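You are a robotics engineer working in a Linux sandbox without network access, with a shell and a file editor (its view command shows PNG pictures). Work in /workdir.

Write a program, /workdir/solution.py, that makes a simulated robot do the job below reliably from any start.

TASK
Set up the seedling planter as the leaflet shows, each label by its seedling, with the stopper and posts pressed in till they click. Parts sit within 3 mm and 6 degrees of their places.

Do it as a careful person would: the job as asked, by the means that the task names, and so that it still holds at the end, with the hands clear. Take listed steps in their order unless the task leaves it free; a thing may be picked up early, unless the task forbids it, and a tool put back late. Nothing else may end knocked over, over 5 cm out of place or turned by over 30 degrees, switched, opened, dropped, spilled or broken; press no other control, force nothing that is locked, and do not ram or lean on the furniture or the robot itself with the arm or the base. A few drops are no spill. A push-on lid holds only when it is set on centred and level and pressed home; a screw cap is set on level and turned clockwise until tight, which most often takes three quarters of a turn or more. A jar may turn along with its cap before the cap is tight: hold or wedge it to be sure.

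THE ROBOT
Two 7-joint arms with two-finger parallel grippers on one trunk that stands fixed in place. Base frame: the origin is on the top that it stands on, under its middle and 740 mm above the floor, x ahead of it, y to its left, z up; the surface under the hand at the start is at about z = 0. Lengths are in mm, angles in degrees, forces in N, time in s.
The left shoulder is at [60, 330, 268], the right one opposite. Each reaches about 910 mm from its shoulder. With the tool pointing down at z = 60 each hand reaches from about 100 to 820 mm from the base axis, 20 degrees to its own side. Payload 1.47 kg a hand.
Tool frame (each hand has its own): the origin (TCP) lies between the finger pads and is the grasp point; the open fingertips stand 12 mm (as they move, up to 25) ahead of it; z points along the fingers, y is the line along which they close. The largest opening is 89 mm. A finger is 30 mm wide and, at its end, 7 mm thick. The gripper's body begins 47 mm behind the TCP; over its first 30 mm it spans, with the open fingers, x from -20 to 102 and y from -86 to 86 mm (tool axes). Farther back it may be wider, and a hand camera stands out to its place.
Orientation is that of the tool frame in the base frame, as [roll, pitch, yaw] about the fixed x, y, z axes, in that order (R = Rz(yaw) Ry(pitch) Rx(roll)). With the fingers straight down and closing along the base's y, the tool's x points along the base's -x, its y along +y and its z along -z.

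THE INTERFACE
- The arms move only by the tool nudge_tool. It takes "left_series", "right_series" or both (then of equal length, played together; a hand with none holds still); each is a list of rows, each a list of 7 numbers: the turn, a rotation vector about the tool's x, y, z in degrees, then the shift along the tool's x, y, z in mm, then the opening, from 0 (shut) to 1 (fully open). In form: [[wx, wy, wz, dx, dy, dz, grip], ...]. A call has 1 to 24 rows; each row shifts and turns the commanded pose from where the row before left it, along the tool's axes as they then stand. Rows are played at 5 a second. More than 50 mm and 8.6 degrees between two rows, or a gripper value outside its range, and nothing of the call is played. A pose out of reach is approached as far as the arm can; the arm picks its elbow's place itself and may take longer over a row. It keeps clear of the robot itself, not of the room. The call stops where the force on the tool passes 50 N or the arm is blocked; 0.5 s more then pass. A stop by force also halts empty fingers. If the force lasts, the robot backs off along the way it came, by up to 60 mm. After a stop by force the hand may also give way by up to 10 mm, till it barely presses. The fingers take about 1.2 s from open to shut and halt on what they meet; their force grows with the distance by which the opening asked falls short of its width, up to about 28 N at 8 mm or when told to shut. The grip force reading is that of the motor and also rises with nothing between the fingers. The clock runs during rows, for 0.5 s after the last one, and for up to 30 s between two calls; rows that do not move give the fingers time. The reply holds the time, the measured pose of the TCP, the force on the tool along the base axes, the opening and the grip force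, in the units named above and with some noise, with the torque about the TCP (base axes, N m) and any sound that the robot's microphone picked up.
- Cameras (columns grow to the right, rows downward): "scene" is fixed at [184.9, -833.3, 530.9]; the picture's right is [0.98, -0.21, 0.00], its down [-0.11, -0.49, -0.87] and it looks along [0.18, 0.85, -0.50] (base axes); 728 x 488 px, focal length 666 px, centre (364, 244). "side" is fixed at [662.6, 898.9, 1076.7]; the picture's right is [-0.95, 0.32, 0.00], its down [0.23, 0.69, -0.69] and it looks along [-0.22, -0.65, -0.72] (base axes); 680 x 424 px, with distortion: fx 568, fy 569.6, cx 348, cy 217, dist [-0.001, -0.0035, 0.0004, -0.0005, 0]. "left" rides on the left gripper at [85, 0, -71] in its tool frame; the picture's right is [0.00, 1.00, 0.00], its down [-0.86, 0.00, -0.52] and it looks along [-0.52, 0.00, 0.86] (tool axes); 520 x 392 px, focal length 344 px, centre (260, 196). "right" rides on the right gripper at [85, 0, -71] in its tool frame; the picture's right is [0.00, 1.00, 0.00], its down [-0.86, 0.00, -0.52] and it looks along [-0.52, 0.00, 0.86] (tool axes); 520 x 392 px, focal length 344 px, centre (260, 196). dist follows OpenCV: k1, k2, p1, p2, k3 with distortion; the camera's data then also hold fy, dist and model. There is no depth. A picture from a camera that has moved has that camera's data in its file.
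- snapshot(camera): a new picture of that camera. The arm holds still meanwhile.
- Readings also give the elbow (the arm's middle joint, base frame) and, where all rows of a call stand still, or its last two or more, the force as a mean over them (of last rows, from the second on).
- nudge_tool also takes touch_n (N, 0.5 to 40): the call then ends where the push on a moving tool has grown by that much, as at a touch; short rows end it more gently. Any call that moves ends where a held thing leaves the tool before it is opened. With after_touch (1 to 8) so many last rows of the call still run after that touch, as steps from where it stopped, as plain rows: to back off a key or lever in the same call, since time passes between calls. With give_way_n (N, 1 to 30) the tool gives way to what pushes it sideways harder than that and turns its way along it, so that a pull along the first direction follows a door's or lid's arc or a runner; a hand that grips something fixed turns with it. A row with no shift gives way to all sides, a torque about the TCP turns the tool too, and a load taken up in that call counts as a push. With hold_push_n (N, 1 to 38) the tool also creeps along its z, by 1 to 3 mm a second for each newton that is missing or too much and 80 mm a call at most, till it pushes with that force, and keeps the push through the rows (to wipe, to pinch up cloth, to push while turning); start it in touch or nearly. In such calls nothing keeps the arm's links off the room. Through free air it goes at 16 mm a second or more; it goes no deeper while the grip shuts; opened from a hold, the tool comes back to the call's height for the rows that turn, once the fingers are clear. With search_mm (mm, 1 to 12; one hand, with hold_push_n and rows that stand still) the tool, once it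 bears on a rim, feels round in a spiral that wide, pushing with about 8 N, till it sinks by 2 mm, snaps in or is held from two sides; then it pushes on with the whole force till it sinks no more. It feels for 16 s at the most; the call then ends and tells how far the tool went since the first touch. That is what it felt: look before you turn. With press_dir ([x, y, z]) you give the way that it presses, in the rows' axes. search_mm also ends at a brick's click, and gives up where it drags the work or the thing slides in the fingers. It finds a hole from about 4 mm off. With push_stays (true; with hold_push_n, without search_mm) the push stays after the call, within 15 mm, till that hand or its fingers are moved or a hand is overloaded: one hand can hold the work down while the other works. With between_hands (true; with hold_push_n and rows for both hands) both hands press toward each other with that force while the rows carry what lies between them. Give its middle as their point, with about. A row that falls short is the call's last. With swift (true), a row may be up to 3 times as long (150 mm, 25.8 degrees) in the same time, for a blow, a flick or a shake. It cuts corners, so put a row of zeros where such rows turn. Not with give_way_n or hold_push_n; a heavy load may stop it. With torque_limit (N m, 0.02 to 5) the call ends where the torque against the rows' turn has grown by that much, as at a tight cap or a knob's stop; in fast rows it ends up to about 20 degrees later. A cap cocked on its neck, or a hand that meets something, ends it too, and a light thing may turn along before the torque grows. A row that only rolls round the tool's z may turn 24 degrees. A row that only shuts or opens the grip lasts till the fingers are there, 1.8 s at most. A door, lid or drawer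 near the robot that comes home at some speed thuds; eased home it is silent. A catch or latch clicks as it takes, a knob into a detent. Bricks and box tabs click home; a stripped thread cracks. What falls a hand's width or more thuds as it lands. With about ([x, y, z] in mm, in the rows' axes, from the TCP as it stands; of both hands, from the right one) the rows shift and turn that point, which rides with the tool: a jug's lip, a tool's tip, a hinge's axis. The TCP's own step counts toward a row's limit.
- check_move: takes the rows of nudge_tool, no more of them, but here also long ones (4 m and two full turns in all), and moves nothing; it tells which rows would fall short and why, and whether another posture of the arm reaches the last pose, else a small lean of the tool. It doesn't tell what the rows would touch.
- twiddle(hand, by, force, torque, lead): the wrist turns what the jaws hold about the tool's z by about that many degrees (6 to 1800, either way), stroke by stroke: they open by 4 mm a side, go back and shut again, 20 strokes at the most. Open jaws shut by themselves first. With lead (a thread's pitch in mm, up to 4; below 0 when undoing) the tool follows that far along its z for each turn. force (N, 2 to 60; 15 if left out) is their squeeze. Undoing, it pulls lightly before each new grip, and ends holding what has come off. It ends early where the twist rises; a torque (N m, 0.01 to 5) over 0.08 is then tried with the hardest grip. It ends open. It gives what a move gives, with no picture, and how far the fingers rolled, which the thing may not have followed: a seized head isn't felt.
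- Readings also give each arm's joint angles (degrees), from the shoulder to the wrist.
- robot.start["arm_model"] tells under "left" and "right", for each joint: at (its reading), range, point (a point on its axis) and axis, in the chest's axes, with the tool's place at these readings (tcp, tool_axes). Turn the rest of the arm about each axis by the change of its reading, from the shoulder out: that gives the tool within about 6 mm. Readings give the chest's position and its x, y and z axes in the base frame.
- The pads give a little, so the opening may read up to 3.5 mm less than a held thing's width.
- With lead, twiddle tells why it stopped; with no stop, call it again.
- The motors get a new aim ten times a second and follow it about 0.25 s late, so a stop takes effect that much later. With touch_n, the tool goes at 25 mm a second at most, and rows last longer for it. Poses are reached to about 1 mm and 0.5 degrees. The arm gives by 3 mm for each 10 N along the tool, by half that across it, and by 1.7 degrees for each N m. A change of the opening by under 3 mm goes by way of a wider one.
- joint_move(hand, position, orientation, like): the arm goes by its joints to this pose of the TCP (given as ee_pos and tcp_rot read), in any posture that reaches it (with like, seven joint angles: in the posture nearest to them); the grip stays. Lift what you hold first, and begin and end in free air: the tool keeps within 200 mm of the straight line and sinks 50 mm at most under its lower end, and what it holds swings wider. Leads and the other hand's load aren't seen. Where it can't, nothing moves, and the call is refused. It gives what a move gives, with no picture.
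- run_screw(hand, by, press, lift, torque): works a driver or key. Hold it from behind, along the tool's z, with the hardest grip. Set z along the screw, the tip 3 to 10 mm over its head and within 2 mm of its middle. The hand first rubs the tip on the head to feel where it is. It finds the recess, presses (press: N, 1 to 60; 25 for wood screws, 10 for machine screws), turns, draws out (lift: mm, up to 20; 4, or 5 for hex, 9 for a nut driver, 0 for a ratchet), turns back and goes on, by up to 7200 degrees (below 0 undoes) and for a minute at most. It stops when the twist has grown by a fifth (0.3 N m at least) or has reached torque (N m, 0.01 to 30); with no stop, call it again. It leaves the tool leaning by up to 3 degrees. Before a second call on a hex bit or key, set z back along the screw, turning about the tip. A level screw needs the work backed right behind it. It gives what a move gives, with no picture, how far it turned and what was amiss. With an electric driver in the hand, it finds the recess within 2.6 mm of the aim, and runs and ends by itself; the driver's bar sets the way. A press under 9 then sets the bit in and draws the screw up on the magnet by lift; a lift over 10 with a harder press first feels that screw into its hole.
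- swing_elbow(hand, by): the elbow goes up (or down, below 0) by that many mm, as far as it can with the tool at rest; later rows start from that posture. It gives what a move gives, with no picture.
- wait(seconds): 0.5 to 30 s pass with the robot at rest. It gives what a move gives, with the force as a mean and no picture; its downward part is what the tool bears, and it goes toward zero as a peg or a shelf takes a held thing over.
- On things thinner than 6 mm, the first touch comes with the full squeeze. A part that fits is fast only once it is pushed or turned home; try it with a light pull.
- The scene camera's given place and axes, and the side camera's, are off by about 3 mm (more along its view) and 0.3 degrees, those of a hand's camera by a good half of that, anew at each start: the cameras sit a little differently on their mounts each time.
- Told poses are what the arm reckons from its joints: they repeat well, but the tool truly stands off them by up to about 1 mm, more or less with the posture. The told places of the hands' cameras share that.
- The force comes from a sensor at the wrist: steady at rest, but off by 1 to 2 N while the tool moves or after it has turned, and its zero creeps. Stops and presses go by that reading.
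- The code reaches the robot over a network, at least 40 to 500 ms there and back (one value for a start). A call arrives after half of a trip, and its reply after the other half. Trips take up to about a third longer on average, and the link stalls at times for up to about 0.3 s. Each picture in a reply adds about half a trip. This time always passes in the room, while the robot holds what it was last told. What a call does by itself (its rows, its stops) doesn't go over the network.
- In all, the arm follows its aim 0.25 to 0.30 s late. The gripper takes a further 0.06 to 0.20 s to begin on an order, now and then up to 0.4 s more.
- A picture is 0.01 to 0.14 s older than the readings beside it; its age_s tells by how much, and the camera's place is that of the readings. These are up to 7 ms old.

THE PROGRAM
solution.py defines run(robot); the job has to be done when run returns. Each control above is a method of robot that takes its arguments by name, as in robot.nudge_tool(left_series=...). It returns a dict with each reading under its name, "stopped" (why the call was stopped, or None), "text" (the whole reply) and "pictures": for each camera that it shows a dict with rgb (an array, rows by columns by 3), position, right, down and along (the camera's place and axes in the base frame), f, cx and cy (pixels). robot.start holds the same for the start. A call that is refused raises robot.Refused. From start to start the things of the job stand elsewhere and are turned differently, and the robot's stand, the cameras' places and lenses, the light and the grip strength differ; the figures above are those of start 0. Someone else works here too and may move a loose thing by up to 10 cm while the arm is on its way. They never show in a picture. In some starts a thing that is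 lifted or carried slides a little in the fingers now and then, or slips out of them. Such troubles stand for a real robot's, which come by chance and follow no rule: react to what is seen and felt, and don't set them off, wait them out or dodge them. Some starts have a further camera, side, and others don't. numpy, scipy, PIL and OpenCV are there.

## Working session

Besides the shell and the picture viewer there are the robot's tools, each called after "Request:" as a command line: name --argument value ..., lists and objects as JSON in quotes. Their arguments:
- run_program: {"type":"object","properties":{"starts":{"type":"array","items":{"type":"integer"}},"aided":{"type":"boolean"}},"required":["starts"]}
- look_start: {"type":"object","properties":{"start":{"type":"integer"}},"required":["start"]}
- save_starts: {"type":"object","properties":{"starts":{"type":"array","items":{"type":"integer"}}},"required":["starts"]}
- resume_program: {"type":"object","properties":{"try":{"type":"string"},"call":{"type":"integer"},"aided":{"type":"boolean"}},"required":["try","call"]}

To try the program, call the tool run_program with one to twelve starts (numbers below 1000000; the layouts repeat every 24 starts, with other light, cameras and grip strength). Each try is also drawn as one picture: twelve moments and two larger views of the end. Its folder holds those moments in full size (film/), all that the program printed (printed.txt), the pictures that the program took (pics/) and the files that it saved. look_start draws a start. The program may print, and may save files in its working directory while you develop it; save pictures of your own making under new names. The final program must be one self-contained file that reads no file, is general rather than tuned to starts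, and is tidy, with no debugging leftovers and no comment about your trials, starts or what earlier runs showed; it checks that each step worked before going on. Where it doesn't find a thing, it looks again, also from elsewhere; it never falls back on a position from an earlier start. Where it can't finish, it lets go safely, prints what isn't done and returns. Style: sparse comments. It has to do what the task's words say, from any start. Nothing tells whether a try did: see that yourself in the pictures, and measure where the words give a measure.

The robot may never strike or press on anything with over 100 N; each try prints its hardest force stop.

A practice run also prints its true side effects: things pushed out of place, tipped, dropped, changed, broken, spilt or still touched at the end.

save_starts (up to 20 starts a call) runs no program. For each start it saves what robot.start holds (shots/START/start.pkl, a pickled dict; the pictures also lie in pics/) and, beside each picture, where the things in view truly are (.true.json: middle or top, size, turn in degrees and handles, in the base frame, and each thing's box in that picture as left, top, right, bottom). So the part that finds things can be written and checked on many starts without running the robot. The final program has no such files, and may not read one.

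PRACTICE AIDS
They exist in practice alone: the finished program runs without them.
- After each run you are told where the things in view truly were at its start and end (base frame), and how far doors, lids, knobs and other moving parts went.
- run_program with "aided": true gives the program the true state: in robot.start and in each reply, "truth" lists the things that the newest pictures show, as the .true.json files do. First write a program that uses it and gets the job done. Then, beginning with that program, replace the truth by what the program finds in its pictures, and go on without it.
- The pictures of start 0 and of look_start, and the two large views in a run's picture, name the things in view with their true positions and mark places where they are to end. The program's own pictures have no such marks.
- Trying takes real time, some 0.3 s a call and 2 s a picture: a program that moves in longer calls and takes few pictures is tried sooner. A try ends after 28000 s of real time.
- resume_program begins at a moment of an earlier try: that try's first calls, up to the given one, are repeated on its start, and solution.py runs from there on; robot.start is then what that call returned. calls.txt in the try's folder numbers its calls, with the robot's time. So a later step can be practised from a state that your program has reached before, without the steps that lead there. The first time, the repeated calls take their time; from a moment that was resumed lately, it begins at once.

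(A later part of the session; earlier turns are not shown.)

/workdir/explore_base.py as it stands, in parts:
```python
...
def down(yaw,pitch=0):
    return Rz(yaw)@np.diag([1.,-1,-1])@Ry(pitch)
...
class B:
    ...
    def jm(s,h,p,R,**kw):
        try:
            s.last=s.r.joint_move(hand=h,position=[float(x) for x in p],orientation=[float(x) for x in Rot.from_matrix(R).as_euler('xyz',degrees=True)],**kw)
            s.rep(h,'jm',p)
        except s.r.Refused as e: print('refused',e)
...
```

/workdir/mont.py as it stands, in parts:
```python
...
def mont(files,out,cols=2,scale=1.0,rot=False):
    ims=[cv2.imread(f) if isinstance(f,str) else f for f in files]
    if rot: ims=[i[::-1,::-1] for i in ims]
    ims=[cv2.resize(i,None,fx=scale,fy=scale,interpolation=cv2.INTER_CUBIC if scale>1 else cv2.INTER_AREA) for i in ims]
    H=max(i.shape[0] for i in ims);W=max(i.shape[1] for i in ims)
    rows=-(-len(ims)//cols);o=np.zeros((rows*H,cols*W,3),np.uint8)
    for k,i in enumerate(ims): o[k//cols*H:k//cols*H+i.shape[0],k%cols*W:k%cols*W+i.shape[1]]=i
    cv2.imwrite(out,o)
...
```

View /workdir/v/a.png

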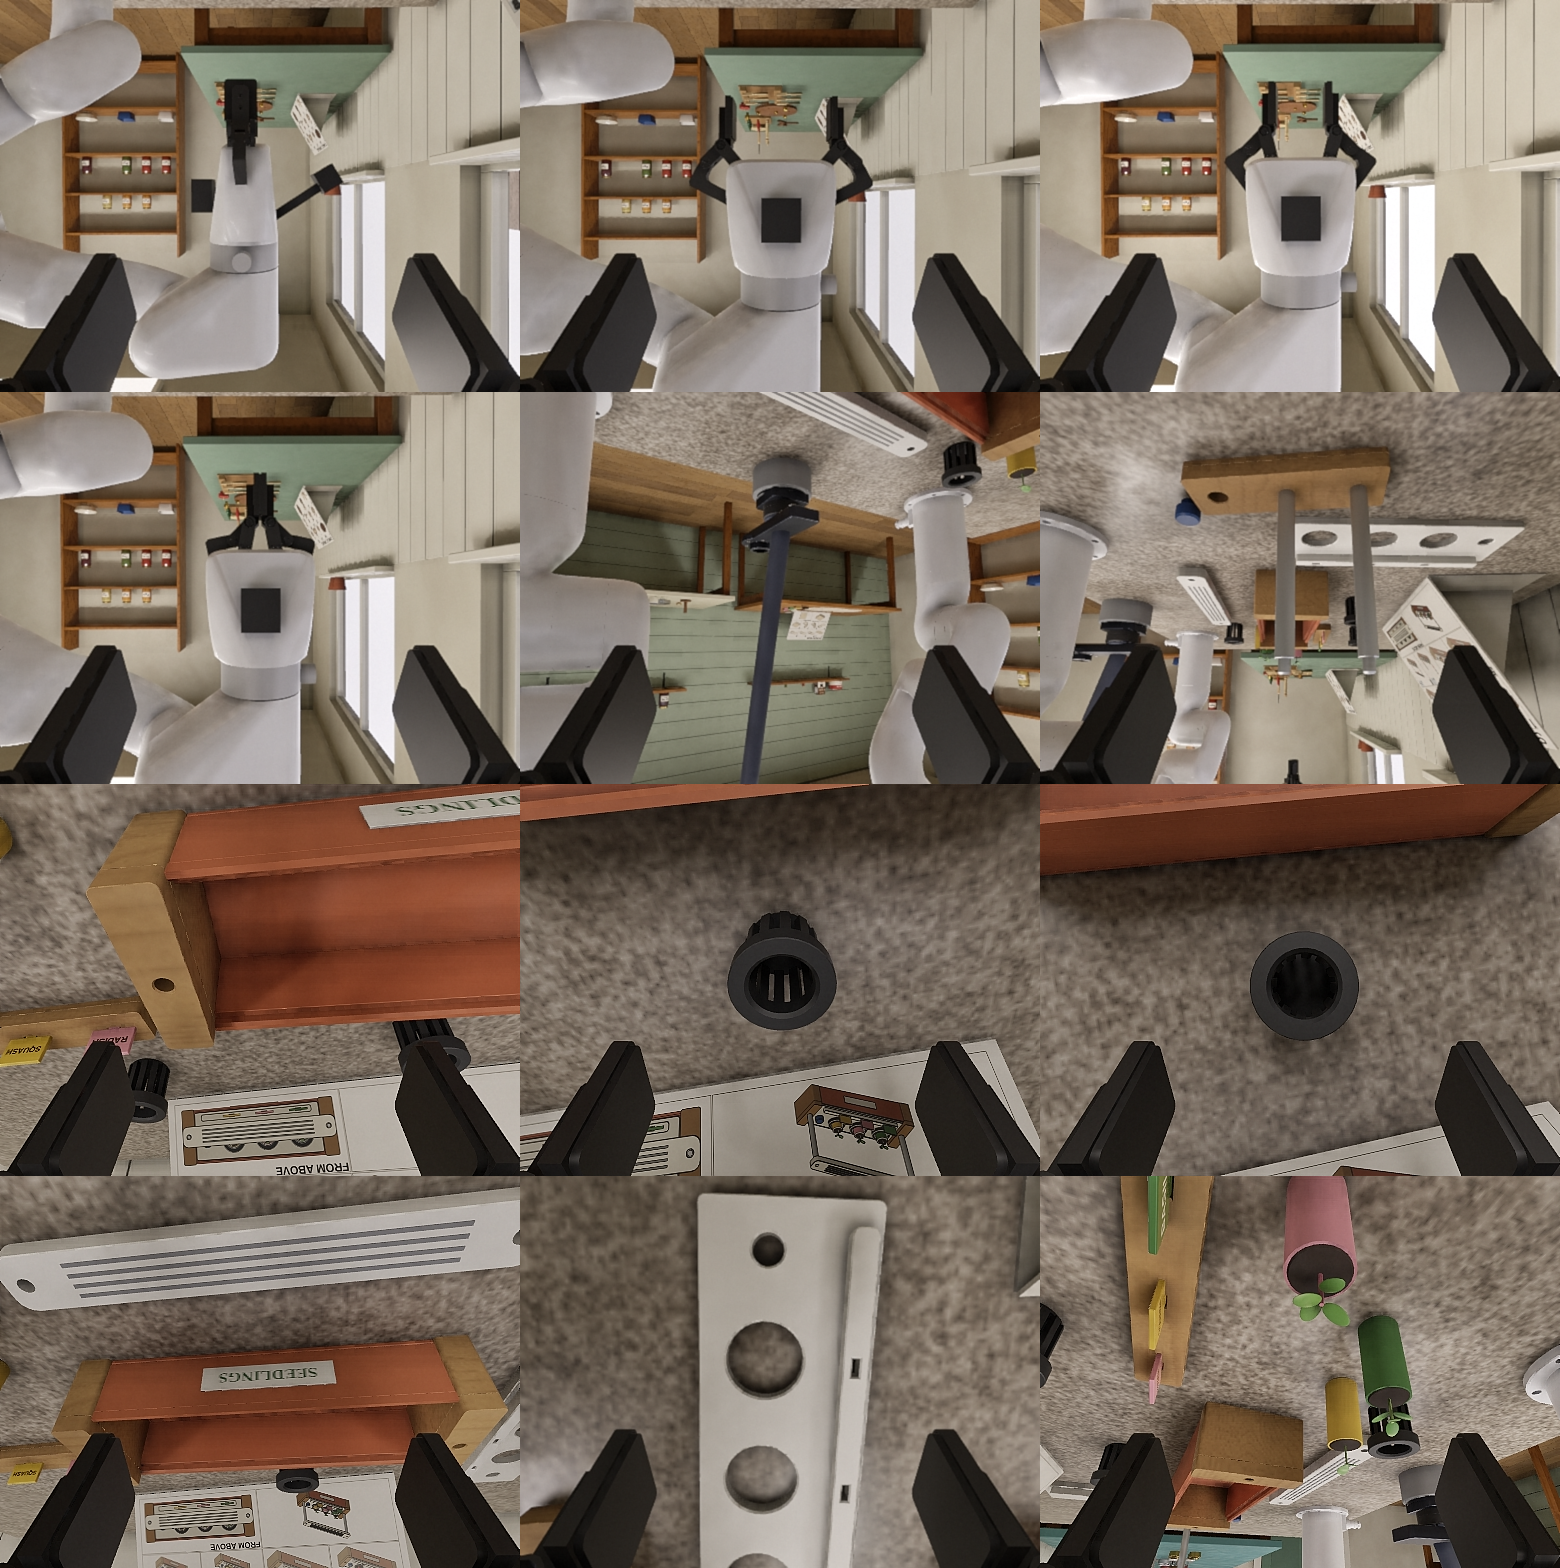

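```bash
cd /workdir; cat > cal0.py <<'E'
import pickle,glob,numpy as np,cv2,time
from scipy.spatial.transform import Rotation as Rot
from scipy.optimize import least_squares
np.set_printoptions(precision=2,suppress=True,linewidth=160)
class View:
    def __init__(s,pic,fix=np.zeros(6)):
        s.pic=pic; s.rgb=pic['rgb']; s.f=pic['f']; s.c=np.array([pic['cx']-.5,pic['cy']-.5])
        s.R0=Rot.from_matrix(np.array([pic['right'],pic['down'],pic['along']]).T).as_matrix(); s.p0=np.array(pic['position'],float); s.set(fix)
    def set(s,fix):
        s.p=s.p0+s.R0@fix[:3]; s.R=s.R0@Rot.from_rotvec(fix[3:6],degrees=True).as_matrix(); return s
    def proj(s,P):
        q=(P-s.p)@s.R; return q[...,:2]/np.maximum(q[...,2:],1)*s.f+s.c
    def ray(s,uv):
        uv=np.asarray(uv,float)
        return np.concatenate([(uv-s.c)/s.f,np.ones(uv.shape[:-1]+(1,))],-1)@s.R.T
    def plane(s,uv,z):
        d=s.ray(uv); return s.p+d*((z-s.p[2])/d[...,2:])
    def sample(s,P,img=None):
        uv=s.proj(P).astype(np.float32); return cv2.remap(s.rgb if img is None else img,uv[...,0],uv[...,1],cv2.INTER_CUBIC)
FM=np.ones((392,520),np.uint8); FM[250:,:142]=0; FM[250:,385:]=0
def matches(vs,c,half=260,res=1.0):
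    g=np.arange(-half,half,res); P=np.stack([*np.meshgrid(g+c[0],g+c[1]),np.zeros((len(g),)*2)],-1)
    O=[];M=[]
    for v in vs:
        im=v.rgb.astype(np.float32); gr=np.log(im.mean(2)+10); o=v.sample(P,gr); O.append(cv2.GaussianBlur(o,(0,0),1.0)-cv2.GaussianBlur(o,(0,0),4))
        b=cv2.blur(im,(3,3)); sat=(b.max(2)-b.min(2))/(b.max(2)+1)
        m=v.sample(P,(FM*(sat<.33)*(b.max(2)>35)).astype(np.float32))>.5
        d=P-v.p; m&=-d[...,2]/np.linalg.norm(d,axis=-1)>.6
        M.append(cv2.erode(m.astype(np.uint8),np.ones((45,45),np.uint8),borderValue=0))
    out=[];w=16;S=7
    for y in range(30,len(g)-30,24):
      for x in range(30,len(g)-30,24):
        ids=[i for i in range(len(vs)) if M[i][y,x]]
        if len(ids)<2: continue
        a=min(ids,key=lambda i:np.linalg.norm(vs[i].p-P[y,x]))
        for j in ids:
            if j==a: continue
            r=cv2.matchTemplate(O[j][y-w-S:y+w+S+1,x-w-S:x+w+S+1],O[a][y-w:y+w+1,x-w:x+w+1],cv2.TM_CCOEFF_NORMED)
            _,mx,_,(u,v)=cv2.minMaxLoc(r)
            if mx<.8 or min(u,v)==0 or max(u,v)==2*S: continue
            gx=np.array([r[v,u+1]-r[v,u-1],r[v+1,u]-r[v-1,u]])/2; xy=(r[v+1,u+1]+r[v-1,u-1]-r[v+1,u-1]-r[v-1,u+1])/4
            H=-np.array([[r[v,u+1]+r[v,u-1]-2*mx,xy],[xy,r[v+1,u]+r[v-1,u]-2*mx]])
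            if np.linalg.eigvalsh(H)[0]<.08: continue
            d=(np.array([u-S,v-S])+np.linalg.solve(H,gx))*res
            out.append([a,j,*vs[a].proj(P[y,x]),*vs[j].proj(P[y,x]+[*d,0])])
    return np.array(out)
def solve(vs,m,sp=.3,sr=.03,freef=False):
    n=len(vs); a=m[:,0].astype(int); b=m[:,1].astype(int)
    R0=np.array([v.R0 for v in vs]); p0=np.array([v.p0 for v in vs])
    def res(x,raw=False):
        e=x[9:].reshape(n,6); fx=x[:6]+e
        p=p0+np.einsum('nij,nj->ni',R0,fx[:,:3]); R=R0@Rot.from_rotvec(fx[:,3:],degrees=True).as_matrix()
        def hit(i,uv):
            q=(uv-vs[0].c)/(vs[0].f+x[7]); q=q*(1+x[8]*.01*(q**2).sum(1,keepdims=True))
            d=np.einsum('nij,nj->ni',R[i],np.c_[q,np.ones(len(i))]); return p[i,:2]+d[:,:2]*((x[6]-p[i,2])/d[:,2])[:,None]
        r=(hit(a,m[:,2:4])-hit(b,m[:,4:6])).ravel()
        if raw: return r
        r=r/.15; r=r/np.sqrt(1+(r/3)**2)
        return np.r_[r,(e/([sp]*3+[sr]*3)).ravel(),x[:7]/[2,2,3,.2,.2,.2,2],x[7:9]/(3 if freef else .001)]
    s=least_squares(res,np.zeros(9+6*n),x_scale='jac')
    sd=np.sqrt(np.diag(np.linalg.inv(s.jac.T@s.jac)))
    return s.x,sd,np.median(abs(res(s.x,True)))*1.48
if __name__=='__main__':
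    D=[pickle.load(open(f,'rb')) for f in sorted(glob.glob('runs/004_start0/c*.pkl'))]
    for d in D[::6]:
        h=d['hand']; R=Rot.from_euler('xyz',d[h+'_tcp_rot'],degrees=True).as_matrix(); v=View(d['pictures'][h]); print(h,R.T@(v.p0-d[h+'_ee_pos']),Rot.from_matrix(R.T@v.R0).as_euler('xyz',degrees=True))
    for s in range(4):
      d=pickle.load(open(f'shots/{s}/start.pkl','rb'))
      for h in('left','right'):
        R=Rot.from_euler('xyz',d[h+'_tcp_rot'],degrees=True).as_matrix(); v=View(d['pictures'][h]); print(s,h,R.T@(v.p0-d[h+'_ee_pos']),Rot.from_matrix(R.T@v.R0).as_euler('xyz',degrees=True))
    for ids,c in [(range(0,18),(400,-300)),([0,1,2,5,6,7],(400,-300)),([0,2,6,8,10,12],(400,-300)),(list(range(29,39))+[40,41,42],(430,400))]:
        vs=[View(D[i]['pictures'][D[i]['hand']]) for i in ids]; t=time.time(); m=matches(vs,c)
        for ff in (False,True):
            x,sd,r=solve(vs,m,freef=ff); print(len(m),x[:9],sd[:9],round(r,3),round(time.time()-t,1))
        if len(vs)>6: print(np.c_[[v.R0@e for v,e in zip(vs,x[9:].reshape(-1,6)[:,:3])],[v.R0@e for v,e in zip(vs,x[9:].reshape(-1,6)[:,3:])]])
E
python3 cal0.py
```

```text
right [ 84.52   0.52 -71.35] [-31.17  -0.01  89.92]
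right [ 85.1   -0.74 -71.05] [-31.13   0.05  89.97]
right [ 86.29   0.02 -70.38] [-31.15   0.02  90.  ]
right [ 85.39  -0.75 -71.15] [-31.16  -0.02  90.02]
left [ 84.79   0.14 -70.75] [-31.12   0.07  89.97]
left [ 85.33   0.07 -70.75] [-31.18   0.01  89.98]
left [ 84.89   0.18 -70.83] [-31.15  -0.02  89.96]
left [ 85.13  -0.11 -70.74] [-31.14  -0.02  90.  ]
0 left [ 84.7   0.2 -70.9] [-31.13   0.02  89.94]
0 right [ 85.88  -0.68 -71.05] [-31.12  -0.03  89.94]
1 left [ 84.9    0.65 -70.7 ] [-31.13  -0.02  90.03]
1 right [ 86.1  -0.3 -71.1] [-31.06  -0.05  89.97]
2 left [ 85.1    0.35 -71.  ] [-31.14  -0.02  90.  ]
2 right [ 85.7   -0.45 -70.6 ] [-31.14  -0.01  89.96]
3 left [ 85.18  -0.18 -71.05] [-31.24   0.07  89.98]
3 right [ 84.4   0.4 -71.2] [-31.32   0.05  89.94]
886 [-1.78 -0.62  1.97  0.04  0.02  0.06  0.56  0.    0.  ] [0.09 0.12 0.27 0.01 0.01 0.02 0.26 0.   0.  ] 0.034 2.4
886 [-1.78 -0.65  1.85  0.03  0.02  0.06  0.56  0.15  0.01] [0.09 0.13 0.32 0.01 0.01 0.02 0.26 0.2  0.04] 0.034 3.6
[[-0.07 -0.11 -0.18  0.01  0.03 -0.  ]
 [-0.08 -0.18  0.18 -0.02  0.02 -0.02]
 [-0.12  0.18  0.09  0.02  0.05 -0.  ]
 [-0.04 -0.18  0.1  -0.02  0.   -0.01]
 [ 0.09 -0.08  0.02 -0.02  0.03  0.  ]
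 [ 0.16  0.17  0.27 -0.01  0.01  0.03]
 [-0.32 -0.15  0.04 -0.02  0.05  0.  ]
 [ 0.17 -0.13 -0.   -0.02  0.07  0.02]
 [-0.01  0.27  0.3   0.02  0.02  0.  ]
 [ 0.12  0.04 -0.33  0.   -0.01  0.02]
 [-0.01 -0.22 -0.2  -0.01  0.   -0.03]
 [ 0.02 -0.22 -0.31  0.01  0.01 -0.05]
 [ 0.09  0.19 -0.12  0.04  0.01 -0.03]
 [ 0.53  0.37  0.02  0.02  0.01 -0.02]
 [ 0.19  0.17  0.23  0.03  0.    0.02]
 [-0.26 -0.12 -0.04 -0.02  0.04  0.  ]
 [-0.22  0.16 -0.    0.01  0.02  0.02]
 [-0.23 -0.14 -0.07 -0.01  0.04  0.01]]
329 [-1.72 -0.44  1.61  0.05  0.01  0.06  0.83  0.    0.  ] [0.32 0.83 1.53 0.01 0.1  0.16 1.62 0.   0.  ] 0.037 0.6
329 [-1.72 -0.44  1.62  0.04  0.01  0.06  0.83 -0.14  0.08] [0.32 0.84 1.54 0.02 0.1  0.16 1.62 0.24 0.05] 0.035 0.8
279 [-1.77 -0.55  1.56  0.04  0.05  0.02  0.27 -0.   -0.  ] [0.14 0.19 0.76 0.02 0.02 0.05 0.8  0.   0.  ] 0.03 0.6
279 [-1.78 -0.54  1.85  0.04  0.05  0.02  0.12 -0.4   0.03] [0.14 0.2  0.82 0.02 0.02 0.05 0.81 0.45 0.08] 0.028 0.8
971 [-1.36 -0.03  0.35 -0.13 -0.06  0.02  0.26  0.    0.  ] [0.1  0.17 0.39 0.01 0.02 0.03 0.45 0.   0.  ] 0.042 1.9
971 [-1.36 -0.02  0.05 -0.14 -0.06  0.02  0.41  0.29 -0.03] [0.1  0.17 0.44 0.01 0.02 0.03 0.46 0.18 0.03] 0.042 2.5
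[[-0.1  -0.06  0.02 -0.01 -0.    0.  ]
 [-0.13  0.04  0.03 -0.   -0.01  0.02]
 [ 0.15 -0.17 -0.03 -0.01  0.01 -0.01]
 [ 0.    0.05  0.06 -0.   -0.01  0.  ]
 [ 0.08 -0.09 -0.1  -0.01  0.01  0.01]
 [-0.08 -0.02 -0.17  0.01 -0.02 -0.01]
 [ 0.02  0.08 -0.08  0.02 -0.   -0.  ]
 [ 0.17  0.13  0.09 -0.02  0.03  0.  ]
 [ 0.17  0.01  0.05 -0.01 -0.   -0.01]
 [ 0.1  -0.01 -0.12  0.    0.01 -0.  ]
 [-0.19  0.06  0.09 -0.01  0.01 -0.01]
 [-0.09  0.22  0.01  0.02  0.   -0.  ]
 [-0.1  -0.23  0.14  0.05  0.01  0.  ]]
```

```bash
cd /workdir; cat > t.py <<'E'
from cal0 import *
D=[pickle.load(open(f,'rb')) for f in sorted(glob.glob('runs/004_start0/c*.pkl'))]
for hh in('right','left'):
  A=[];B=[]
  for d in D:
    h=d['hand']
    if h!=hh: continue
    R=Rot.from_euler('xyz',d[h+'_tcp_rot'],degrees=True).as_matrix(); v=View(d['pictures'][h]); A.append(np.c_[R,np.eye(3)]); B.append(v.p0-d[h+'_ee_pos'])
  A=np.vstack(A);B=np.hstack(B); x=np.linalg.lstsq(A,B,rcond=None)[0]; print(hh,x,(A@x-B).reshape(-1,3).std(0))
for s in range(24):
  d=pickle.load(open(f'shots/{s}/start.pkl','rb')); o=[]
  for h in('left','right'):
    R=Rot.from_euler('xyz',d[h+'_tcp_rot'],degrees=True).as_matrix(); v=View(d['pictures'][h]); o+=[v.p0-d[h+'_ee_pos']-R@[85,0,-71], np.array(d['arm_model'][h]['tcp'])+[0,0,268]-d[h+'_ee_pos']]
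  if s<10: print(s,*o)
E
python3 t.py
```

```text
right [ 85.04  -0.02 -70.46  -0.8   -0.71   0.62] [0.15 0.15 0.19]
left [ 85.06  -0.01 -70.64   0.02   0.22   0.21] [0.16 0.18 0.12]
0 [ 0.3  0.2 -0.1] [ 0.1 -0.2 -0.2] [-0.88 -0.68  0.05] [-0.2  0.   0. ]
1 [ 0.1   0.65 -0.3 ] [ 0.1  0.  -0.1] [-1.1 -0.3  0.1] [-0.2 -0.1 -0.1]
2 [-0.1   0.35  0.  ] [ 0.1 -0.1  0.2] [-0.7  -0.45 -0.4 ] [ 0.  -0.1  0. ]
3 [-0.18 -0.18  0.05] [0.1 0.1 0.2] [0.6 0.4 0.2] [-0.2 -0.1  0. ]
4 [-0.2   0.15 -0.1 ] [-0.1  0.   0.1] [-0.7   0.72  0.3 ] [0.  0.  0.1]
5 [ 0.  -0.1 -0.1] [ 0.1 -0.4 -0.1] [ 0.32 -1.3   0.15] [ 0.  -0.1  0. ]
6 [-0.22  0.   -0.05] [ 0.1 -0.2  0. ] [-0.1 -0.9  0.1] [ 0.1 -0.3  0. ]
7 [-0.12  0.02 -0.15] [ 0.1 -0.1  0. ] [-0.1 -1.1 -0.2] [ 0.1 -0.1  0. ]
8 [-0.2 -0.2  0.1] [-0.1  0.   0.1] [0.5  0.95 0.  ] [-0.1  0.   0. ]
9 [ 0.   0.2 -0.2] [0.1 0.  0. ] [-0.3  -1.12  0.4 ] [-0.2 -0.1  0.3]
```

```bash
cd /workdir
cat > geo.py <<'E'
from cal0 import *
D=[pickle.load(open(f,'rb')) for f in sorted(glob.glob('runs/004_start0/c*.pkl'))]
FIX={'right':(np.array([-1.78,-.62,1.97,.04,.02,.06]),.56),'left':(np.array([-1.36,-.03,.35,-.13,-.06,.02]),.26)}
def V(i):
    if isinstance(i,str):
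        d=pickle.load(open(f'runs/003_start0/{i}.pkl','rb')); h=list(d['pictures'])[0]
    else: d=D[i]; h=d['hand']
    v=View(d['pictures'][h],FIX[h][0]); v.p=v.p-[0,0,FIX[h][1]]; return v
def Rz(a): return Rot.from_euler('z',a,degrees=True).as_matrix()
def ortho(v,o,ex,ey,xr,yr,k=4,tick=10):
    xs=np.arange(xr[0],xr[1],1/k); ys=np.arange(yr[1],yr[0],-1/k); X,Y=np.meshgrid(xs,ys)
    im=v.sample(np.array(o)+X[...,None]*ex+Y[...,None]*ey)[:,:,::-1].copy()
    im=(255*(im/255.)**.7).astype(np.uint8)
    for x in range(-(-xr[0]//tick)*tick,xr[1],tick):
        u=int((x-xr[0])*k); cv2.putText(im,str(x),(u-8,10),0,.33,(0,255,255),1)
        for y in range(-(-yr[0]//tick)*tick,yr[1],tick): cv2.circle(im,(u,int((yr[1]-y)*k)),1,(255,255,0),-1)
    for y in range(-(-yr[0]//tick)*tick,yr[1],tick): cv2.putText(im,str(y),(0,int((yr[1]-y)*k)+3),0,.33,(0,255,255),1)
    return im
if __name__=='__main__':
    from mont import mont
    Z=np.array([0,0,1.]);X=np.array([1.,0,0]);Y=np.array([0,1.,0])
    T=Rz(-95);K=Rz(-2);B=Rz(-94)
    a=[ortho(V('deck0'),[492,318,8],K[:,0],K[:,1],(-150,150),(-60,60),2.6,20),
       ortho(V('deck0'),[492,318,22],K[:,0],K[:,1],(-150,150),(-60,60),2.6,20),
       ortho(V(21),[191,53,19],B[:,0],B[:,1],(20,180),(-32,32),4.8),
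       ortho(V(17),[345,38,76],T[:,1],T[:,0],(-70,70),(125,180),5.5),
       ortho(V(22),[345,38,0]+T[:,1]*-55,T[:,0],Z,(-20,180),(0,80),3.9),
       ortho(V(18),[345,38,0]+T[:,0]*142,T[:,1],Z,(-70,70),(25,80),5.5),
       np.hstack([ortho(V('label0'),[433.4,-296,0],-Y,Z,(-30,30),(0,52),6),ortho(V(24),[350,-100,400],X,Z,(-100,100),(-30,126),2,20)]),
       np.hstack([ortho(V(27),[350,-100,400],X,Z,(-70,70),(-30,126),2,20),ortho(V(23),[350,-100,400],X,Z,(-90,150),(-30,126),2,20)]),
       ]
    mont(a,'v/a.png',2)
E
python3 geo.py
```

```text
(no output)
```

View /workdir/v/a.png

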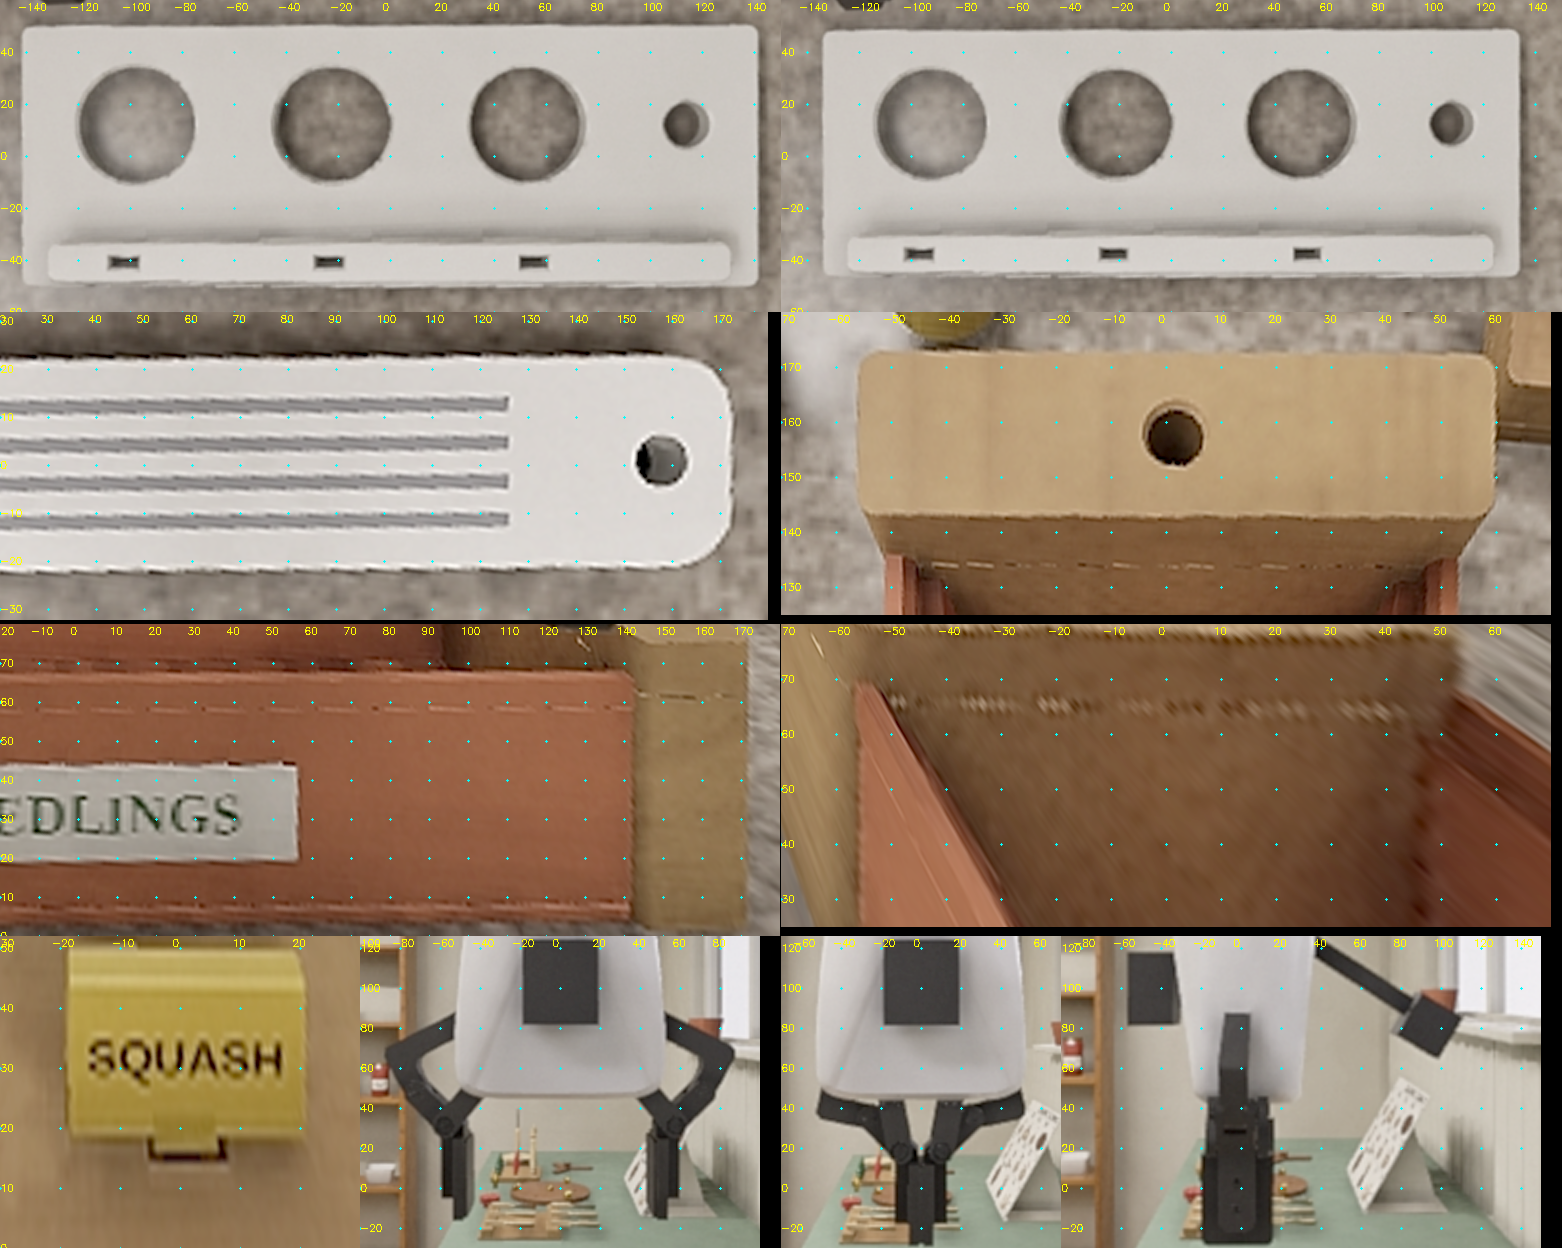

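```bash
cd /workdir
cat explore_base.py > solution.py; cat >> solution.py <<'E'
def run(robot):
    b=B(robot)
    b.jm('right',[400,-330,330],down(20),like=[0,-20,0,110,0,90,0])
    rng=np.random.default_rng(0); log=[]
    def n(tag,rows,**kw):
        b.last=robot.nudge_tool(right_series=[[float(x) for x in r] for r in rows],**kw); L=b.last; log.append((tag,rows,L['right_ee_pos'],L['right_tcp_rot'],L['clock']))
    n('0',[[0,0,0,0,0,0,1]])
    for i in range(16): n('a',[[0,0,0,*rng.uniform(-3,3,3),1]])
    for i in range(14): n('b',[[*rng.uniform(-1.5,1.5,3),0,0,0,1]])
    for i in range(14): n('c',[[0,0,0,*rng.uniform(-3,3,3),1]],touch_n=10)
    for i in range(14): n('d',[[*rng.uniform(-.3,.3,3),*rng.uniform(-.6,.6,3),1]]*4)
    for i in range(10): n('e',[[*rng.uniform(-1.5,1.5,3),*rng.uniform(-3,3,3),1]],give_way_n=20)
    for i in range(10): n('f',[[0,0,rng.uniform(-1.5,1.5),0,0,0,1]],about=[30,0,0])
    for i in range(10):
        p=np.array([400,-330,330])+rng.uniform(-2,2,3); y=20+rng.uniform(-1,1); b.jm('right',p,down(y)); log.append(('j',[*p,y],b.last['right_ee_pos'],b.last['right_tcp_rot'],b.last['clock']))
    pickle.dump(log,open('log.pkl','wb'))
    print('.'*3000)
E
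```

```text
(no output)
```

Request:
run_program --starts '[0]'

```text
start 0: the program ran to its end; ended at 106 s after 90 calls; force stops 0; side effects: none; picture: runs/005_start0/film.png
truly, at the start (base frame, mm): planter trough middle [345.0, 38.0, 38.0], turned -95.0 degrees; planter deck middle [492.0, 318.0, 11.0], turned -2.0 degrees; net cup middle [485.0, 48.0, 26.0], turned 75.0 degrees; basil seedling middle [276.0, -304.0, 44.0], turned 119.0 degrees; basil label middle [435.0, -376.0, 26.0], turned -90.0 degrees; net cup middle [198.0, -191.0, 26.0], turned 169.0 degrees; radish seedling middle [362.0, -389.0, 44.0], turned -13.0 degrees; radish label middle [436.0, -216.0, 26.0], turned -90.0 degrees; net cup middle [531.0, -228.0, 26.0], turned 79.0 degrees; squash seedling middle [266.0, -215.0, 44.0], turned -92.0 degrees; squash label middle [435.0, -296.0, 26.0], turned -90.0 degrees; grow light bar middle [191.0, 53.0, 10.0], turned -94.0 degrees; filler stopper middle [254.0, 402.0, 12.0], turned -116.0 degrees; lamp post middle [358.0, 447.0, 95.0], turned -84.0 degrees; lamp post middle [423.0, 454.0, 95.0], turned -84.0 degrees; leaflet middle [689.0, -20.0, 133.0], turned -87.0 degrees
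truly, at the end (base frame, mm): planter trough middle [345.0, 38.0, 38.0], turned -95.0 degrees; planter deck middle [492.0, 318.0, 11.0], turned -2.0 degrees; net cup middle [485.0, 48.0, 26.0], turned 75.0 degrees; basil seedling middle [276.0, -304.0, 44.0], turned 119.0 degrees; basil label middle [435.0, -376.0, 26.0], turned -90.0 degrees; net cup middle [198.0, -191.0, 26.0], turned 169.0 degrees; radish seedling middle [362.0, -389.0, 44.0], turned -13.0 degrees; radish label middle [436.0, -216.0, 26.0], turned -90.0 degrees; net cup middle [531.0, -228.0, 26.0], turned 79.0 degrees; squash seedling middle [266.0, -215.0, 44.0], turned -92.0 degrees; squash label middle [435.0, -296.0, 26.0], turned -90.0 degrees; grow light bar middle [191.0, 53.0, 10.0], turned -94.0 degrees; filler stopper middle [254.0, 402.0, 12.0], turned -116.0 degrees; lamp post middle [358.0, 447.0, 95.0], turned -84.0 degrees; lamp post middle [423.0, 454.0, 95.0], turned -84.0 degrees; label holder middle [435.0, -296.0, 9.0], turned -90.0 degrees
..................................................................................................................................................................................................................................................................................................................................................................................................................................................................................................................................................................................................................................................................................................................................................................................................................................................................................................................................................................................................................................................................................................................................................................................................................................................................................................................................................................................................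.................................................................................................................................................................................................................................................................................................................................................................................................................................................................................................................................................................................................................................................................................................................................................................................................................................................................................................................................................................................................................................................................................................................................................................................................
```

```bash
cd /workdir; cat > t.py <<'E'
from cal0 import *
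L=pickle.load(open(sorted(glob.glob('runs/*/log.pkl'))[-1],'rb'))
for a,b in zip(L,L[1:]):
    Ra,Rb=[Rot.from_euler('xyz',x[3],degrees=True) for x in(a,b)]
    if b[0]=='j': print('j',np.array(b[2])-b[1][:3],round(b[3][2]-b[1][3],2),b[3][:2],round(b[4]-a[4],1)); continue
    c=np.sum(b[1],0)[:6]; m=np.r_[(Ra.inv()*Rb).as_rotvec(degrees=True),Ra.inv().apply(np.subtract(b[2],a[2]))]
    s={'a':slice(3,6),'c':slice(3,6),'b':slice(0,3)}.get(b[0],slice(0,6))
    print(b[0],c[s].round(2),m[s].round(1))
E
python3 t.py
```

```text
a [ 0.82 -1.38 -2.75] [ 1.3 -1.6 -2.3]
a [-2.9   1.88  2.48] [-3.3  2.3  2.7]
a [0.64 1.38 0.26] [0.4 1.3 0.1]
a [ 2.61  1.9  -2.98] [ 2.8  1.7 -3.5]
a [ 2.14 -2.8   1.38] [ 2.5 -2.5  1.3]
a [-1.95  2.18  0.25] [-2.7  2.   0.6]
a [-1.2  -0.46 -2.83] [-0.6 -0.4 -2.9]
a [-2.25  1.02  0.88] [-2.3  1.4  1.3]
a [ 0.69 -0.7   2.98] [ 0.9 -1.   3.1]
a [2.89 1.11 0.9 ] [2.3 1.7 1.1]
a [ 1.13 -0.67 -2.19] [ 2.1 -1.2 -2.4]
a [ 1.33  0.15 -1.14] [ 0.8  0.4 -1. ]
a [-0.08  2.34  2.6 ] [-0.4  2.3  2.4]
a [-0.85  0.43 -1.07] [-0.3  1.1 -1.3]
a [ 0.57 -0.97 -0.65] [-0.4 -1.8 -1. ]
a [ 2.34 -1.64  0.74] [ 2.8 -2.1  1.2]
b [-1.25  1.    0.86] [-1.4  1.2  0.5]
b [-0.78  1.13 -1.32] [-0.7  1.3 -1.2]
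b [-0.49 -1.05 -0.15] [-0.6 -0.9 -0. ]
b [ 0.89 -0.81 -1.34] [ 0.6 -1.  -1.2]
b [-0.29 -0.9  -1.23] [-0.  -0.9 -1.2]
b [ 0.24 -0.6   0.52] [ 0.4 -0.5  0.5]
b [-0.9   1.33 -0.4 ] [-1.   1.4 -0.4]
b [-1.18  0.39  1.28] [-1.4  0.1  1. ]
b [-0.18  1.36 -0.  ] [-0.1  1.1  0.1]
b [-0.22  0.36  1.49] [0.  0.6 1.7]
b [ 1.35 -0.12  0.77] [1.2 0.1 0.5]
b [-0.01  0.09  0.86] [-0. -0.  1.]
b [-0.26  0.7   0.63] [-0.3  0.5  0.5]
b [ 1.3  -1.16  0.69] [ 1.4 -1.1  0.7]
c [ 2.56  2.81 -2.91] [ 2.5  3.  -2.2]
c [2.18 2.89 2.74] [2.4 2.5 2.4]
c [-2.11  2.84  2.34] [-2.2  3.5  1.7]
c [ 1.93 -0.12 -1.61] [ 1.8 -0.8 -0.8]
c [ 1.81  2.54 -1.4 ] [ 2.3  3.2 -2.4]
c [ 0.23 -0.34  2.59] [ 0.  -0.5  3. ]
c [-2.76  1.39  0.69] [-2.7  1.3  1. ]
c [-2.83  1.32 -2.9 ] [-2.7  1.6 -3.1]
c [1.55 0.08 2.57] [ 1.6 -0.6  2.3]
c [-2.6   2.05 -2.6 ] [-2.9  2.6 -2.1]
c [-0.93 -0.42  2.8 ] [-1.  -1.   2.1]
c [ 0.37 -1.45 -1.55] [ 0.7 -0.9 -1.3]
c [ 2.33 -1.64 -2.25] [ 2.1 -1.5 -1.8]
c [-1.27  0.52  0.32] [-0.9 -0.2 -0.2]
d [ 0.74  0.15 -0.51 -0.42  1.53  0.61] [ 0.9  0.5 -0.5 -1.   1.6  1.1]
d [ 1.1  -0.31  0.13  0.45  1.67 -1.7 ] [ 1.1 -0.6  0.5  0.8  1.9 -1.8]
d [-0.22  0.98 -1.1   1.55 -0.41  1.58] [-0.5  0.8 -1.1  1.2 -0.5  1.4]
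d [-1.18 -0.32 -1.01  0.73 -1.09  0.97] [-1.1 -0.1 -1.   0.6 -0.9  1. ]
d [ 1.07 -0.9   0.88 -2.11 -0.57 -0.34] [ 1.2 -1.   0.5 -1.4 -0.2  0.1]
d [-0.03  1.14  0.66 -0.92 -1.1   1.74] [-0.1  1.1  0.5 -1.2 -1.7  1.4]
d [ 0.92  0.03 -0.37  2.38 -0.88 -1.52] [ 0.9  0.5  0.1  2.7 -0.3 -1.8]
d [0.91 0.75 0.4  2.2  2.04 1.19] [0.9 0.4 0.1 2.4 2.1 1.7]
d [ 0.87 -0.61 -0.86  0.82  1.03 -1.6 ] [ 0.9 -0.5 -0.7  1.   1.2 -2.4]
d [-0.25  0.98  0.15  0.38 -1.47  0.12] [-0.1  1.  -0.   0.5 -1.9  0.7]
d [ 0.06 -0.99  1.16  0.34 -2.37  1.31] [ 0.  -1.   1.3  0.8 -2.2  1.1]
d [ 1.15  0.22 -0.43 -1.5   0.83 -1.46] [ 0.8  0.5 -0.4 -2.1  0.6 -1.9]
d [ 0.19  0.25  1.11 -2.05 -0.    1.17] [ 0.4  0.2  1.2 -2.   0.4  1.3]
d [-0.77 -0.27 -1.05  1.08 -1.98 -0.5 ] [-0.8 -0.7 -1.2  1.1 -2.2  0.1]
e [ 1.12 -0.08  1.24  1.6   2.49 -2.24] [ 1.1  0.2  1.1  1.7  2.3 -2.7]
e [-1.28 -1.29  1.11  0.8  -0.02 -2.02] [-1.1 -1.1  1.2  0.4 -0.1 -1.7]
e [ 0.52 -0.55  0.63 -0.24  0.04  1.74] [ 0.3 -0.5  0.7  0.1  0.3  1.9]
e [-1.22  0.24 -0.91  1.85 -0.07  2.93] [-1.1 -0.1 -0.6  1.3 -0.2  2.4]
e [-0.95  1.39  0.9  -0.11  1.88  0.62] [-0.9  1.6  0.7 -0.2  1.5  0.2]
e [ 0.47  1.24 -1.3   2.01 -0.71 -1.05] [ 0.4  0.9 -1.2  2.7  0.  -0.4]
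e [ 1.48  0.84 -0.04 -0.46  2.27 -2.48] [ 1.4  1.3  0.  -0.9  2.6 -2.9]
e [ 0.63  0.87  0.9  -1.07  1.78 -1.65] [ 0.8  0.4  0.6 -1.   1.3 -1.1]
e [-0.41 -0.25  0.12 -2.32 -0.56 -3.  ] [-0.5 -0.2  0.5 -1.7 -0.6 -3.3]
e [ 0.73  1.06 -1.08  1.22  1.93  2.89] [ 0.8  1.1 -1.4  1.2  1.9  3.4]
f [0.   0.   1.03 0.   0.   0.  ] [-0.1  0.1  1.1 -1.  -0.5  0. ]
f [ 0.    0.   -0.23  0.    0.    0.  ] [ 0.   0.   0.   0.1  0.  -0.1]
f [0.   0.   1.44 0.   0.   0.  ] [-0.1  0.1  1.   0.6 -1.  -0.9]
f [0.   0.   1.42 0.   0.   0.  ] [ 0.5 -0.1  1.8  0.4 -0.7  0.4]
f [0.   0.   0.01 0.   0.   0.  ] [ 0.  -0.1 -0.1  0.1 -0.1  0.1]
f [0.   0.   0.76 0.   0.   0.  ] [-0.1  0.   0.5 -0.1 -0.  -0. ]
f [0.   0.   1.24 0.   0.   0.  ] [-0.1  0.1  1.2 -0.3 -0.2  0.1]
f [ 0.    0.   -0.07  0.    0.    0.  ] [0.  0.  0.  0.1 0.  0. ]
f [0.   0.   1.09 0.   0.   0.  ] [-0.1  0.1  1.2 -0.3 -1.5 -0. ]
f [0.  0.  0.6 0.  0.  0. ] [-0.1  0.   0.5 -0.1 -0.   0.1]
j [ 0.02 -0.17  0.12] -0.09 [-180.0, -0.3] 1.2
j [0.03 0.11 0.3 ] -0.16 [-180.0, -0.2] 1.1
j [ 0.11 -0.35 -0.79] -0.17 [-180.0, -0.2] 1.0
j [ 0.06 -0.4  -0.49] 0.03 [-179.9, -0.2] 1.1
j [0.44 0.25 0.02] 0.05 [-180.0, -0.2] 1.1
j [ 0.07 -0.25  0.31] -0.0 [-179.9, -0.2] 1.1
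j [-0.08 -0.27  0.49] -0.18 [-179.9, -0.2] 1.0
j [0.25 0.39 0.2 ] 0.14 [-179.9, -0.2] 1.1
j [ 0.44 -0.45  0.14] -0.27 [180.0, -0.2] 1.1
j [-0.1   0.16  0.02] 0.04 [-179.9, -0.2] 1.0
```

```bash
cd /workdir; cat > t.py <<'E'
from cal0 import *
L=pickle.load(open(sorted(glob.glob('runs/*/log.pkl'))[-1],'rb'))
P=np.array([l[2] for l in L]); R=Rot.from_euler('xyz',[l[3] for l in L],degrees=True)
W=(R*R[0].inv()).as_rotvec(degrees=True)
for name,A,rg in(('p',P-P[0],1.6),('w',W,3.2)):
    g=np.arange(-rg,rg,rg/50); K=np.stack(np.meshgrid(g,g,g[50:]),-1).reshape(-1,3); K=K[np.linalg.norm(K,axis=1)>rg*.35]
    S=np.concatenate([abs(np.exp(2j*np.pi*k@A.T).mean(1)) for k in np.array_split(K,50)])
    for i in range(6):
        j=S.argmax(); print(name,K[j],np.linalg.norm(K[j]).round(2),S[j].round(2)); S[np.linalg.norm(K-K[j],axis=1)<rg*.2]=0
print(P[:18]); print(np.array([l[3] for l in L[16:32]]))
E
python3 t.py
```

```text
p [ 0.32 -0.58  0.03] 0.66 0.44
p [0.16 0.86 0.03] 0.88 0.44
p [0.1  0.48 0.54] 0.73 0.42
p [-0.16 -0.58  0.13] 0.61 0.41
p [-0.19 -0.1   0.58] 0.61 0.41
p [-0.19 -0.96  0.  ] 0.98 0.4
w [-1.92 -0.06  0.06] 1.92 0.65
w [ 1.02 -0.64  1.98] 2.32 0.63
w [-1.28 -1.22  1.86] 2.56 0.61
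w [ 0.38 -0.9   2.11] 2.33 0.6
w [ 1.09 -0.19  1.02] 1.51 0.6
w [0.26 1.15 1.66] 2.04 0.59
[[ 399.7 -329.8  330.3]
 [ 400.4 -327.8  332.6]
 [ 398.1 -331.1  329.9]
 [ 398.9 -332.2  329.8]
 [ 402.1 -332.9  333.3]
 [ 403.6 -329.7  332. ]
 [ 401.7 -332.5  331.4]
 [ 401.  -332.3  334.3]
 [ 399.3 -334.4  333. ]
 [ 399.8 -333.1  329.9]
 [ 402.5 -333.9  328.8]
 [ 404.1 -332.   331.2]
 [ 405.  -332.1  332.2]
 [ 405.4 -334.4  329.8]
 [ 405.5 -335.5  331.1]
 [ 404.5 -334.   332.1]
 [ 406.4 -331.1  330.9]
 [ 406.2 -331.2  330.9]]
[[-179.9    0.3   19.9]
 [ 178.7   -0.9   19.4]
 [ 178.    -2.2   20.6]
 [ 177.4   -1.3   20.6]
 [ 178.    -0.3   21.8]
 [ 178.     0.6   23. ]
 [ 178.4    1.1   22.5]
 [ 177.4   -0.3   23. ]
 [ 176.    -0.5   22. ]
 [ 175.9   -1.6   22. ]
 [ 176.    -2.3   20.3]
 [ 177.2   -2.4   19.8]
 [ 177.2   -2.4   18.8]
 [ 176.9   -2.9   18.3]
 [ 178.3   -1.8   17.6]
 [ 178.4   -1.7   17.6]]
```

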